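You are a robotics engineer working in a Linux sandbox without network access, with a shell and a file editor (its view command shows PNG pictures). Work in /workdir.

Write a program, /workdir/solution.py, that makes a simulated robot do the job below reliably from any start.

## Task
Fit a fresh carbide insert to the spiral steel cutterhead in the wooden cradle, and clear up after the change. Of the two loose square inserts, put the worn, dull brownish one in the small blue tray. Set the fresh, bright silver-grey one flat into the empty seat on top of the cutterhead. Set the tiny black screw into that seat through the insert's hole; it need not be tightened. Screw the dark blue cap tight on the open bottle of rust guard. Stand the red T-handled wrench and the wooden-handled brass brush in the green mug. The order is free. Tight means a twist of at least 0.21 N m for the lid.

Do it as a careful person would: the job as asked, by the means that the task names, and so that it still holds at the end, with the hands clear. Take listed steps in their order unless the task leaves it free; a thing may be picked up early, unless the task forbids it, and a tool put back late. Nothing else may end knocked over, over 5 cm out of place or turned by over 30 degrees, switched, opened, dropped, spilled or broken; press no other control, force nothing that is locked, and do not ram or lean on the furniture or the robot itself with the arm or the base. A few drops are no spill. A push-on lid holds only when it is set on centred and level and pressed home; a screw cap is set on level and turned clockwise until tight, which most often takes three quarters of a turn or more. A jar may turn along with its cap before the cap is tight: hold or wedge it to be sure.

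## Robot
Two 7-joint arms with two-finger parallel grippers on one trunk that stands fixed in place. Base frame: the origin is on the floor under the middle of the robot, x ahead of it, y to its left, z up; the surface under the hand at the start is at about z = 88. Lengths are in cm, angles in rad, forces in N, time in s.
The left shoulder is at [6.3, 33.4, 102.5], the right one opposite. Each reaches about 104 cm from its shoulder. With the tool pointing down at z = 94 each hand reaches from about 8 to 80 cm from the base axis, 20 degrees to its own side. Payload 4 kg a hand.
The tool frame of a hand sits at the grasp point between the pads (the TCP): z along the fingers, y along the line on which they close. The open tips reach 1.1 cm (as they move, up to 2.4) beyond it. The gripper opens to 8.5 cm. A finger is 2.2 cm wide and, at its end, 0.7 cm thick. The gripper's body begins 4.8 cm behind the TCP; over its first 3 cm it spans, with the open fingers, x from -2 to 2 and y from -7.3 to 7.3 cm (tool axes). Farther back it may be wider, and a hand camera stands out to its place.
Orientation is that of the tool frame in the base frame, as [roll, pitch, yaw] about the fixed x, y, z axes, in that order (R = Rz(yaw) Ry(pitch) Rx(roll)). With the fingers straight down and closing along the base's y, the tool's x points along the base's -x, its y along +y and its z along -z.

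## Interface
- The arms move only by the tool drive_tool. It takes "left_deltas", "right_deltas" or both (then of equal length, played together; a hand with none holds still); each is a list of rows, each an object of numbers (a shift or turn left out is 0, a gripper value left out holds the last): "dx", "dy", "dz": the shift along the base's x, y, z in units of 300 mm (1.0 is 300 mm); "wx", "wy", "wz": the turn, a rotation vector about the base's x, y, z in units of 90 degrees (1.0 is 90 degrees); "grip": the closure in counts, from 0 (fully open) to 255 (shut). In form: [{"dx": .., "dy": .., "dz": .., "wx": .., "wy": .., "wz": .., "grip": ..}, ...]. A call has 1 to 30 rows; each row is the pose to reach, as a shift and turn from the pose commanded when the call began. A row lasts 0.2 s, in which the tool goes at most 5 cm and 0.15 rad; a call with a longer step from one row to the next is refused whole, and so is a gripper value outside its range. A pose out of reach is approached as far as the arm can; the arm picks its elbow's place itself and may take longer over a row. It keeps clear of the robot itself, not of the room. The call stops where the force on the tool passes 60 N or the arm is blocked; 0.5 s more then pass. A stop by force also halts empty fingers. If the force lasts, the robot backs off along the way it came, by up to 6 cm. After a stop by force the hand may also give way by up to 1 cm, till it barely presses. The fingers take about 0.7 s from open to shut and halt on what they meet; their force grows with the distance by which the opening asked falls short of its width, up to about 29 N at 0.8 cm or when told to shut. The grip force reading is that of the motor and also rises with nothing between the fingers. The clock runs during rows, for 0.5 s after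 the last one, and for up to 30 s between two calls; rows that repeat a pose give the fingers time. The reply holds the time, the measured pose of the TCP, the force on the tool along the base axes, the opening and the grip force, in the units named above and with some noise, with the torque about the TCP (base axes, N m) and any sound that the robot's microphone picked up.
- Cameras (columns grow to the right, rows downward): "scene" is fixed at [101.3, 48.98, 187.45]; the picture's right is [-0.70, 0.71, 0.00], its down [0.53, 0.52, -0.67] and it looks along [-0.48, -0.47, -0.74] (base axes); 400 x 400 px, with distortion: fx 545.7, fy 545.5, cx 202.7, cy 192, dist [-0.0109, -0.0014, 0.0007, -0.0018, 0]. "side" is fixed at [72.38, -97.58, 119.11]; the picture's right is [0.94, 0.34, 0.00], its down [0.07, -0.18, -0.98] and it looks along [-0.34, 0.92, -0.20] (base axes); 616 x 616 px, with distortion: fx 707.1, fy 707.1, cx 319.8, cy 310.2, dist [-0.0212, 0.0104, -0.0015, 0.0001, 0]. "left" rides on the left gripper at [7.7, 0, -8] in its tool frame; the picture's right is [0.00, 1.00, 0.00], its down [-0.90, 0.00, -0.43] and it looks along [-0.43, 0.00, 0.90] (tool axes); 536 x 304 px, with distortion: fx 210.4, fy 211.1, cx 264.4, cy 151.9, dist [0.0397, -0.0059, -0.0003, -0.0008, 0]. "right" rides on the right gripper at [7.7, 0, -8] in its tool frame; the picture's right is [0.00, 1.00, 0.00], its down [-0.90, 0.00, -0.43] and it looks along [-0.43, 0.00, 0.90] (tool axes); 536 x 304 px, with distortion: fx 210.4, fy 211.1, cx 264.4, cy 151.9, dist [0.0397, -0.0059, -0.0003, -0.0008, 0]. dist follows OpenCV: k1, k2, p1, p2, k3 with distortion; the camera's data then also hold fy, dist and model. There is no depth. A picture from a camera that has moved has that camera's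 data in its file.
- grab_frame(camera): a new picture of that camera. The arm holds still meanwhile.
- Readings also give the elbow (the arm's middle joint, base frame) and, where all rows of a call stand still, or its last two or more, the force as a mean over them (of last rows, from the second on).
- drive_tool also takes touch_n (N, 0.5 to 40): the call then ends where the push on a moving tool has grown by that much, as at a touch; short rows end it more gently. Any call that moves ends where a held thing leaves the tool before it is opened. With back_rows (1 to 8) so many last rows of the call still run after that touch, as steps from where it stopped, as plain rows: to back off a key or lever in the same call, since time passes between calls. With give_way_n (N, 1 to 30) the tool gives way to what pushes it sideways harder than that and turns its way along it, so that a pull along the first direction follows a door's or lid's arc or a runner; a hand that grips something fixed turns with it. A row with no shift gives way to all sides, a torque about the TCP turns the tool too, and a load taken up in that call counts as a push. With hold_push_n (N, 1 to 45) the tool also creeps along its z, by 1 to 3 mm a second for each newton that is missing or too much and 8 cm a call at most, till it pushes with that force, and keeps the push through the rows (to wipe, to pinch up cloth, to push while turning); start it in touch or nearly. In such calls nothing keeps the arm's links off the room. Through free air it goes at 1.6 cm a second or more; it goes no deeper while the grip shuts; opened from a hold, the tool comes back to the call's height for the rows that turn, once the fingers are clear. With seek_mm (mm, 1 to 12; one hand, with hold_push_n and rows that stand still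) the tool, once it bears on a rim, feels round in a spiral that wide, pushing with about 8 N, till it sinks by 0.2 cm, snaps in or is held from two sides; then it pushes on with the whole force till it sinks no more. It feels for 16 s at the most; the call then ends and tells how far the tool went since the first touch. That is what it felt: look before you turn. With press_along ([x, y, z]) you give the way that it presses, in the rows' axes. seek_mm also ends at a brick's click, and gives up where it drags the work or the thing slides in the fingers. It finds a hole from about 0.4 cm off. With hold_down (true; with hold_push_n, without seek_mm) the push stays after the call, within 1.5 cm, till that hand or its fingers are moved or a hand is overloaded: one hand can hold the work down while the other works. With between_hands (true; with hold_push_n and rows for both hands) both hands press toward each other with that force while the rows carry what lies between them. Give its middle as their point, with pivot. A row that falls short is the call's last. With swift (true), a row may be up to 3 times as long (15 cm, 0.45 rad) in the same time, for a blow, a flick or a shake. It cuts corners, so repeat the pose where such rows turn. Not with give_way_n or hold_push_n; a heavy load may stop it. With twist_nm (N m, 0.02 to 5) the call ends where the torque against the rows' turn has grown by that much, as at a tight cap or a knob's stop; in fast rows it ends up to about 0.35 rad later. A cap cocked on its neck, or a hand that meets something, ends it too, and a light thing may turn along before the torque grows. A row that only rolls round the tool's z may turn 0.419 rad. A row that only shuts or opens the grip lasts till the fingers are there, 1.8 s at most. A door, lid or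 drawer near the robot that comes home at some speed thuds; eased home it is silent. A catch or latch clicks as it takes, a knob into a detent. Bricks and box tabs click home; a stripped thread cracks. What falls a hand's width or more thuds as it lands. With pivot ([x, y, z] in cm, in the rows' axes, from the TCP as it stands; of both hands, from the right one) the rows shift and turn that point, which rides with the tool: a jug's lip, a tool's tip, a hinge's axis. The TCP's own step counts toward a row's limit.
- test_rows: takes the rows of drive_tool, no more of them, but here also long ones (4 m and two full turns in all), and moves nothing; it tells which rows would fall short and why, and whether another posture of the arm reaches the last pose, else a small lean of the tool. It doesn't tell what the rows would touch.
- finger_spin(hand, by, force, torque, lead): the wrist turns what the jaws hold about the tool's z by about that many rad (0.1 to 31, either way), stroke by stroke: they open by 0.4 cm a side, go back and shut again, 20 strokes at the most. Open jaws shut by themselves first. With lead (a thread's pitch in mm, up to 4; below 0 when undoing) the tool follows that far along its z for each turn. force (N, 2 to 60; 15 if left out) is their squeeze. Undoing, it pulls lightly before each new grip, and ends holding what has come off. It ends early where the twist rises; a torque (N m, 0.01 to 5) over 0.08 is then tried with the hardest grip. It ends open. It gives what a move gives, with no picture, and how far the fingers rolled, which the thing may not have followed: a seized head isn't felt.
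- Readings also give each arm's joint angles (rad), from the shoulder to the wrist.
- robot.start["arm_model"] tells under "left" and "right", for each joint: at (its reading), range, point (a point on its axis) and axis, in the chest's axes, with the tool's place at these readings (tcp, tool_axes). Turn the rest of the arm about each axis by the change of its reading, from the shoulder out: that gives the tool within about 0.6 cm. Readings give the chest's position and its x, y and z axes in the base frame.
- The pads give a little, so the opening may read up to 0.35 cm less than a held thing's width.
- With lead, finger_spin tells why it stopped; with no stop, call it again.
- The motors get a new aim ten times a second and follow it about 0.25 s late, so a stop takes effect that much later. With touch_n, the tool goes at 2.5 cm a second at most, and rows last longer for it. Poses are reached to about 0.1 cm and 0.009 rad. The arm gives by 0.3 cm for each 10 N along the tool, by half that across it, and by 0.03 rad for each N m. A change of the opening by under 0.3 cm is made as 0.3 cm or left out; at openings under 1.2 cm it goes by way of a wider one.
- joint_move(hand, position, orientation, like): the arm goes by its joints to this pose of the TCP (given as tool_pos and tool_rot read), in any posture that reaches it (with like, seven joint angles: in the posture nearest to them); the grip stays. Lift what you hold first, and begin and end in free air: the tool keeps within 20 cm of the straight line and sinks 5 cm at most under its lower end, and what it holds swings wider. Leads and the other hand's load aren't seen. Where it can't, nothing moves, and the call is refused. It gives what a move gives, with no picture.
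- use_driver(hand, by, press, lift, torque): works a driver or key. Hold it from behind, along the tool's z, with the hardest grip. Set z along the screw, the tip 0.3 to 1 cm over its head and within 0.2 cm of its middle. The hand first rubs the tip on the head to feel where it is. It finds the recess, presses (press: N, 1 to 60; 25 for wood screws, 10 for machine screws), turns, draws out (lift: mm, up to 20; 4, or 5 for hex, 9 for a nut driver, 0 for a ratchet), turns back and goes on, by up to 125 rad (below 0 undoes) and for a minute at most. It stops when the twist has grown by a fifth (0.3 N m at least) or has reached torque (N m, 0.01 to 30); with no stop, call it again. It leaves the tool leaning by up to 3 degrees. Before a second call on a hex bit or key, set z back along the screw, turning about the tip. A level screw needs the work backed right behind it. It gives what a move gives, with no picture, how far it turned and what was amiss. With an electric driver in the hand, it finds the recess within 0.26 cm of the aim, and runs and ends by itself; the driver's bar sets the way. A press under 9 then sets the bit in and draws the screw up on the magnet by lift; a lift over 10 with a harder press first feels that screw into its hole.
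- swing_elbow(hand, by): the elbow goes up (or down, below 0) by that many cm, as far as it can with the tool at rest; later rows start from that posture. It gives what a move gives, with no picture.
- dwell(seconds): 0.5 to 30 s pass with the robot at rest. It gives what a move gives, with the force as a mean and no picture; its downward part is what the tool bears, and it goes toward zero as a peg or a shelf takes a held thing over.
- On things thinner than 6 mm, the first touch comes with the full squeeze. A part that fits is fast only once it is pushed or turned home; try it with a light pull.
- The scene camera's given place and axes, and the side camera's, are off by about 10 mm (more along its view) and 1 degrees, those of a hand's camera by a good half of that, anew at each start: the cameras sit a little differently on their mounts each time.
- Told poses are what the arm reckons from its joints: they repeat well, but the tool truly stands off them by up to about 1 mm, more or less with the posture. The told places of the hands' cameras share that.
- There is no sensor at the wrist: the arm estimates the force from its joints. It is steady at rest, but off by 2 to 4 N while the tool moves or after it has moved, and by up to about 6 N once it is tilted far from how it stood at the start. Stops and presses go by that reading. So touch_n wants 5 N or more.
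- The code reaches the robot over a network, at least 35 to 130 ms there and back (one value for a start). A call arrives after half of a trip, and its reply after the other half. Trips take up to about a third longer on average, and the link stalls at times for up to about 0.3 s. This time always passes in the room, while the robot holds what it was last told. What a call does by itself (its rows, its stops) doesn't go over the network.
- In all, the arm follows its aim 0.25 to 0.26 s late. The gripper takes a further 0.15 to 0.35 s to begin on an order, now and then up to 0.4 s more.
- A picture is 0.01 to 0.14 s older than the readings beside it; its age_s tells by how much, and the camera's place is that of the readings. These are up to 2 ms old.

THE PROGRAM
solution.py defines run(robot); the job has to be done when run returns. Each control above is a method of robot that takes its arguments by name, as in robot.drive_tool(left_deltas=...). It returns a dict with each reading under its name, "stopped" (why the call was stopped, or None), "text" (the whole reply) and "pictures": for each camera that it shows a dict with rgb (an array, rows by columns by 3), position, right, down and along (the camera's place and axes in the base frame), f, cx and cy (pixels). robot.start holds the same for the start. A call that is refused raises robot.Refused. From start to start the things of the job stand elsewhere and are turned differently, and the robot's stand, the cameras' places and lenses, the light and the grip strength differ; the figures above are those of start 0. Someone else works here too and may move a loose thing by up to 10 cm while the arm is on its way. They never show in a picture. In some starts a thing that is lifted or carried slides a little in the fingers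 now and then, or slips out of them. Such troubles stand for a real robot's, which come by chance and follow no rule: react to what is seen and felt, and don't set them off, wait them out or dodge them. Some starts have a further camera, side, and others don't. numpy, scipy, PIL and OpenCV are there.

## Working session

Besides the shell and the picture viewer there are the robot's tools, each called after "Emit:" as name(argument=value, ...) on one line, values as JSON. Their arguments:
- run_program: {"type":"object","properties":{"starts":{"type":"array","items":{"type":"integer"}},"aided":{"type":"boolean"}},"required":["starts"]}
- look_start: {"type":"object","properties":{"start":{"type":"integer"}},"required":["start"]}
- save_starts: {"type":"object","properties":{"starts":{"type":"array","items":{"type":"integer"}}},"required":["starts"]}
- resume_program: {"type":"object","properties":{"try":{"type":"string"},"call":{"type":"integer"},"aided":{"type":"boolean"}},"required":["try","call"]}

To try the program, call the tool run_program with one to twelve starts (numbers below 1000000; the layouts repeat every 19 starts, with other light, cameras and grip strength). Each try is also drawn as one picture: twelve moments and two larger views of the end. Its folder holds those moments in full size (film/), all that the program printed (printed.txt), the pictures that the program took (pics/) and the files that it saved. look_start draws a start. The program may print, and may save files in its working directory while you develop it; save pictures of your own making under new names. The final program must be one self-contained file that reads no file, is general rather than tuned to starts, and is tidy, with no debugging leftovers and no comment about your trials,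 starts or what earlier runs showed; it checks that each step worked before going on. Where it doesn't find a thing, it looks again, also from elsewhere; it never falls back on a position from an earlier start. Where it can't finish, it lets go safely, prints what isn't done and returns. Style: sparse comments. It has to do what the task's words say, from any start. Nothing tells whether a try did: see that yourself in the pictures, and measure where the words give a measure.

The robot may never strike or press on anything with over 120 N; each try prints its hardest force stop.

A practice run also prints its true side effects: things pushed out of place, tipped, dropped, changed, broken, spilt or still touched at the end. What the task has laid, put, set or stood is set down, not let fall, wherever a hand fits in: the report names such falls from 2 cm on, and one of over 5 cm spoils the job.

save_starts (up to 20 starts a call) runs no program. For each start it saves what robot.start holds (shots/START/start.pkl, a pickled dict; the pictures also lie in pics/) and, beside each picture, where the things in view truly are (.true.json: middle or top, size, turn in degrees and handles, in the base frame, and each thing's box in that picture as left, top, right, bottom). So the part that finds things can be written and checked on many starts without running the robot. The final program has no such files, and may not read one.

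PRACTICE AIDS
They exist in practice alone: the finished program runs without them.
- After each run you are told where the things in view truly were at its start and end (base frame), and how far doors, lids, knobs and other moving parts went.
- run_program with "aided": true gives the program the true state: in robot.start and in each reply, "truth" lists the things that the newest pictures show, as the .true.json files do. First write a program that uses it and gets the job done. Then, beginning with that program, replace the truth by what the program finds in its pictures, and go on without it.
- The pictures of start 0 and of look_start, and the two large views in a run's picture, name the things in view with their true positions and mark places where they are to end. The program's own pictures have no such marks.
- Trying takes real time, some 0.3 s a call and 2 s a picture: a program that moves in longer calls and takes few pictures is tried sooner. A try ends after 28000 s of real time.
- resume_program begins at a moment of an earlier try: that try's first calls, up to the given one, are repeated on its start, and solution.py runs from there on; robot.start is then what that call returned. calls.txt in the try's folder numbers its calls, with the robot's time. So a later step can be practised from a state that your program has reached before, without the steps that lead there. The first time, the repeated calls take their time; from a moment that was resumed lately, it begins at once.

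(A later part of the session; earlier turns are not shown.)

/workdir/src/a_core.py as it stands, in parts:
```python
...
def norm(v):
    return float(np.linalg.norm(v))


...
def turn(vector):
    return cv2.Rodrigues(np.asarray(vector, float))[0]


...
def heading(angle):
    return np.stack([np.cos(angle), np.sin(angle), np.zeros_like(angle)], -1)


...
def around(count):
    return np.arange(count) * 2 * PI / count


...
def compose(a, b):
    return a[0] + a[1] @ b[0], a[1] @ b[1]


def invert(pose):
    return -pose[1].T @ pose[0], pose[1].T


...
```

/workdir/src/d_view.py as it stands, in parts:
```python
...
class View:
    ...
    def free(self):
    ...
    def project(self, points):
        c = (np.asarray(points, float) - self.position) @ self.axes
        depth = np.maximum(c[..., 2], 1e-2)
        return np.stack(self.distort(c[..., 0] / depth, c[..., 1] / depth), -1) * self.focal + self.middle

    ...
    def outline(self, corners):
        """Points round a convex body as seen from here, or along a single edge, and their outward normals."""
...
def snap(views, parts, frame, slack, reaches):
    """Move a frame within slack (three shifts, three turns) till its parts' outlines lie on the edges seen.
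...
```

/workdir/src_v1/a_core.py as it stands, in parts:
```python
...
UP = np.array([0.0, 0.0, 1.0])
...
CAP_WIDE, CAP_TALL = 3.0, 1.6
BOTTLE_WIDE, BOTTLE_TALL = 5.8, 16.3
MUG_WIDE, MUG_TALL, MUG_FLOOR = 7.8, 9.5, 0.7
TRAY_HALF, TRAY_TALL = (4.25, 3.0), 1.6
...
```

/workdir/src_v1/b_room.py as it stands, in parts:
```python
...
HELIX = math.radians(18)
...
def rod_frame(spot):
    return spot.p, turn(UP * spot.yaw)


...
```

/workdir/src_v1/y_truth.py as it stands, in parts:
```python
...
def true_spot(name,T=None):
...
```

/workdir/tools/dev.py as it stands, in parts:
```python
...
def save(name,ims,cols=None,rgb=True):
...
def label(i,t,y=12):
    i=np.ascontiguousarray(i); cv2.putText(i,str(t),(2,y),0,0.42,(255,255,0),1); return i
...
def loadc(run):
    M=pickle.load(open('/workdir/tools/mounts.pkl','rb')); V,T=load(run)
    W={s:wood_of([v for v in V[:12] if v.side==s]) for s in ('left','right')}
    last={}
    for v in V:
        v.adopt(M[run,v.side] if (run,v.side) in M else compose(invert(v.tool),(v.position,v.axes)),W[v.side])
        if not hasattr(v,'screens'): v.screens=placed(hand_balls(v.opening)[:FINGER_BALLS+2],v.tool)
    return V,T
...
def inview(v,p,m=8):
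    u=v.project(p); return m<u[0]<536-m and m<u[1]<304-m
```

```bash
cd /workdir && cat > src/e_sight.py <<'EOF'


def disc(radius, z=0.0, x=0.0, y=0.0):
    return heading(around(28)) * radius + [x, y, z]


def drum(radius, low, high):
    return np.vstack([disc(radius, low), disc(radius, high)])


def brick(xs, ys, zs, corner=0.0):
    inner = np.array(list(product((xs[0] + corner, xs[1] - corner), (ys[0] + corner, ys[1] - corner), zs)))
    return (inner[:, None] + heading(around(12 if corner else 1)) * corner).reshape(-1, 3)


def looks_of(name, side=1):
    """The convex parts that a thing shows, each with its paint, in the frame of its spot."""
    if name == "cap":
        return [(paint, drum(CAP_WIDE / 2, -CAP_TALL, 0)) for paint in ("navy", "black")]
    if name == "bottle":
        return [("navy", np.vstack([drum(BOTTLE_WIDE / 2, -BOTTLE_TALL, -5.9), disc(1.5, -2.0)])), ("dark", disc(1.02))]
    if name == "tray":
        return [("blue", brick((-4.25, 4.25), (-3.0, 3.0), (-TRAY_TALL, 0), 0.5))]
    if name == "mug":
        return [("green", drum(MUG_WIDE / 2, -MUG_TALL, 0)), ("green", brick((3.9, 7.7), (-0.6, 0.6), (-7.0, -1.2), 0.4))]
    if name == "wrench":
        return [("red", drum(1.0, -4, 4)[:, [0, 2, 1]] + [11, 0, 0]), ("dark", drum(0.28, 0.7, 10)[:, ::-1])]
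    if name == "brush":
        return [("tan", brick((0, 20), (-0.55, 0.55), (-0.8, 0.8), 0.3)),
                ("tan", brick((0.4, 7), (0, 2.0), (-0.6, 0.6)) * [1, side, 1])]
EOF
cat > tools/g2.py <<'EOF'
from dev import *
def overlay(v,parts,fr,size=260,gam=0.7):
    O=[v.outline(c@fr[1].T+fr[0]) for _,c in parts]
    U=[v.project(p) for p,n in O]; A=np.vstack(U); A=A[(A[:,0]>0)&(A[:,0]<536)&(A[:,1]>0)&(A[:,1]<304)]
    if len(A)<5: return None
    c=(A.min(0)+A.max(0))/2; h=(A.max(0)-A.min(0)).max()/2+7; s=size/(2*h)
    M=np.array([[s,0,size/2-s*c[0]],[0,s,size/2-s*c[1]]])
    im=cv2.warpAffine(v.rgb,M,(size,size),flags=cv2.INTER_CUBIC); im=(255*(im/255.)**gam).astype(np.uint8)
    for k,u in enumerate(U):
        for q in u: cv2.circle(im,tuple(np.round((M@[*q,1])*16).astype(int)),12,[(255,255,0),(0,255,255),(255,0,255)][k%3],-1,cv2.LINE_AA,4)
    return im
if __name__=='__main__':
    ims=[]
    V,T=loadc(sys.argv[1])
    for n in sys.argv[2:]:
        row=[]
        for v in V[::-1]:
            tr=v.truth if v.index>11 else V[11].truth
            if v.index>11 and v.tag not in('sight '+n,'mug wrench' if n=='mug' else ''): continue
            s=true_spot(n,tr); fr=rod_frame(s); parts=looks_of(n,s.side)
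            c=np.vstack([p for _,p in parts]).mean(0)@fr[1].T+fr[0]
            if inview(v,c,15) and v.free[tuple(v.project(c).astype(int)[::-1])]: row.append(label(overlay(v,parts,fr,300),v.index))
        ims+=row[:6]+[np.zeros((300,300,3))]*(6-len(row))
    save('a',ims,6)
EOF
cd tools && python g2.py 025_start15 cap bottle tray mug wrench brush
```

```text
(no output)
```

View /workdir/view/a.png

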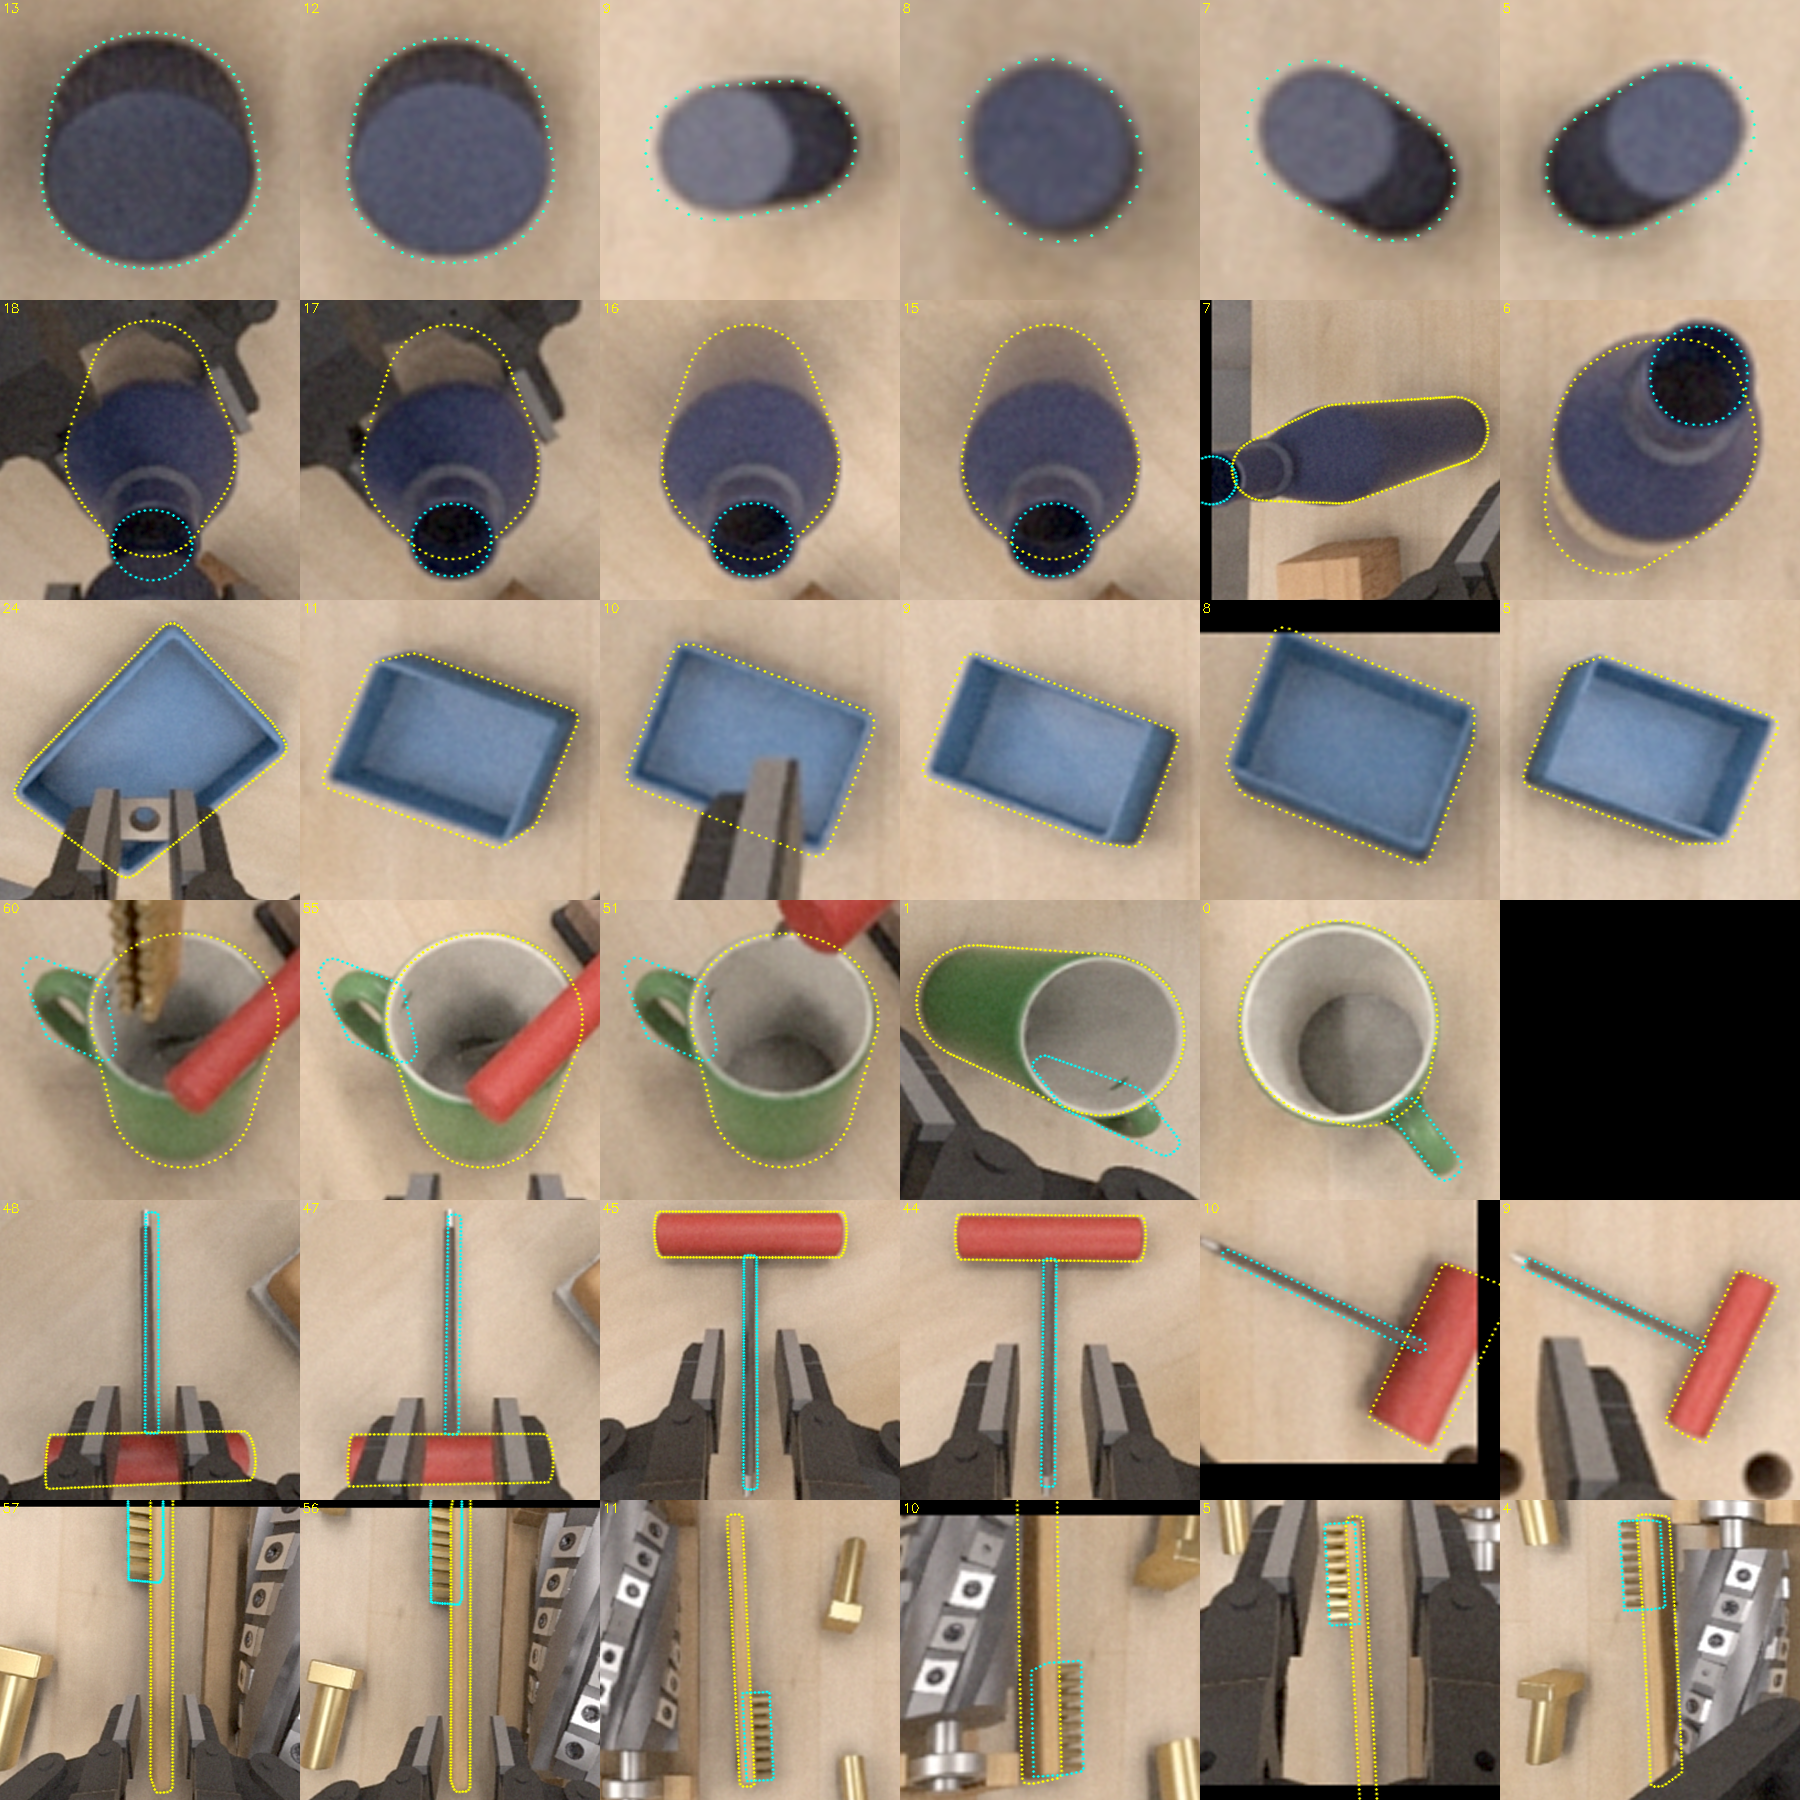

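```bash
cd /workdir/tools && cat > g3.py <<'EOF'
from g2 import *
def head(k,rho=3.25,dphi=0.2,pitch=2.0):
    H=turn(UP*HELIX); R=H@turn([0,-k*dphi*1,0]).T.T
    R=H@turn([0,k*dphi,0])
    return H@np.array([0,k*pitch,-2.95])+R@[0,0,rho],R
out={k:[] for k in range(-3,4)}; ims=[]
for r in RUNS:
    V,T=loadc(r)
    s=true_spot('seat',V[11].truth); s=s._replace(p=s.p-[0.04,0,0]); fr=rod_frame(s)
    W=[v for v in V if inview(v,s.p,20) and norm(v.position-s.p)<36 and v.cur in (None,'fresh','screw','brush')]
    if len(W)<6: continue
    for k in range(-3,4):
        f=compose(fr,head(k)); 
        U=W if k else [v for v in W if v.tag=='sight seat' and v.held=='fresh' or v.index<12 and norm(v.position-s.p)<29]
        if k==0: f=(fr[0],fr[1])
        g,sh=snap(U,[('dark',disc(0.48 if k else 0.2))],f,(2,2,2 if k else 0,0,0,0),(4,3,2,1.5,1.5) if k else (2,1.5,1.5))
        out[k].append(np.r_[compose(invert(fr),g)[0],sh])
    if r in RUNS[-3:]:
        for v in [v for v in W if v.index>11][:6]:
            ims.append(label(overlay(v,[('dark',disc(0.48 if k else .2)@head(k)[1].T+out[k][-1][:3]) for k in range(-3,4)],fr,300),v.index))
for k in out: a=np.array(out[k]); print(k,head(k)[0],np.median(a,0),a.std(0), turn(UP*HELIX).T@np.median(a,0)[:3])
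save('a',ims,6)
EOF
python g3.py
```

```text
-3 [ 0.109 -6.273 -0.268] [-0.022 -6.289 -0.519  0.902] [0.048 0.065 0.285 0.06 ] [-1.964 -5.974 -0.519]
-2 [ 0.032 -4.195  0.043] [-0.068 -4.195 -0.084  0.923] [0.053 0.073 0.151 0.056] [-1.361 -3.969 -0.084]
-1 [ 0.004 -2.102  0.235] [-0.036 -2.107  0.145  0.878] [0.046 0.072 0.105 0.091] [-0.685 -1.993  0.145]
0 [0.  0.  0.3] [ 0.031 -0.047  0.     0.76 ] [0.055 0.057 0.    0.117] [ 0.015 -0.054  0.   ]
1 [-0.004  2.102  0.235] [0.109 2.09  0.147 0.925] [0.046 0.061 0.084 0.083] [0.75  1.954 0.147]
2 [-0.032  4.195  0.043] [ 0.138  4.184 -0.087  0.978] [0.048 0.048 0.065 0.037] [ 1.424  3.937 -0.087]
3 [-0.109  6.273 -0.268] [ 0.094  6.264 -0.487  0.947] [0.065 0.087 0.193 0.108] [ 2.026  5.929 -0.487]
```

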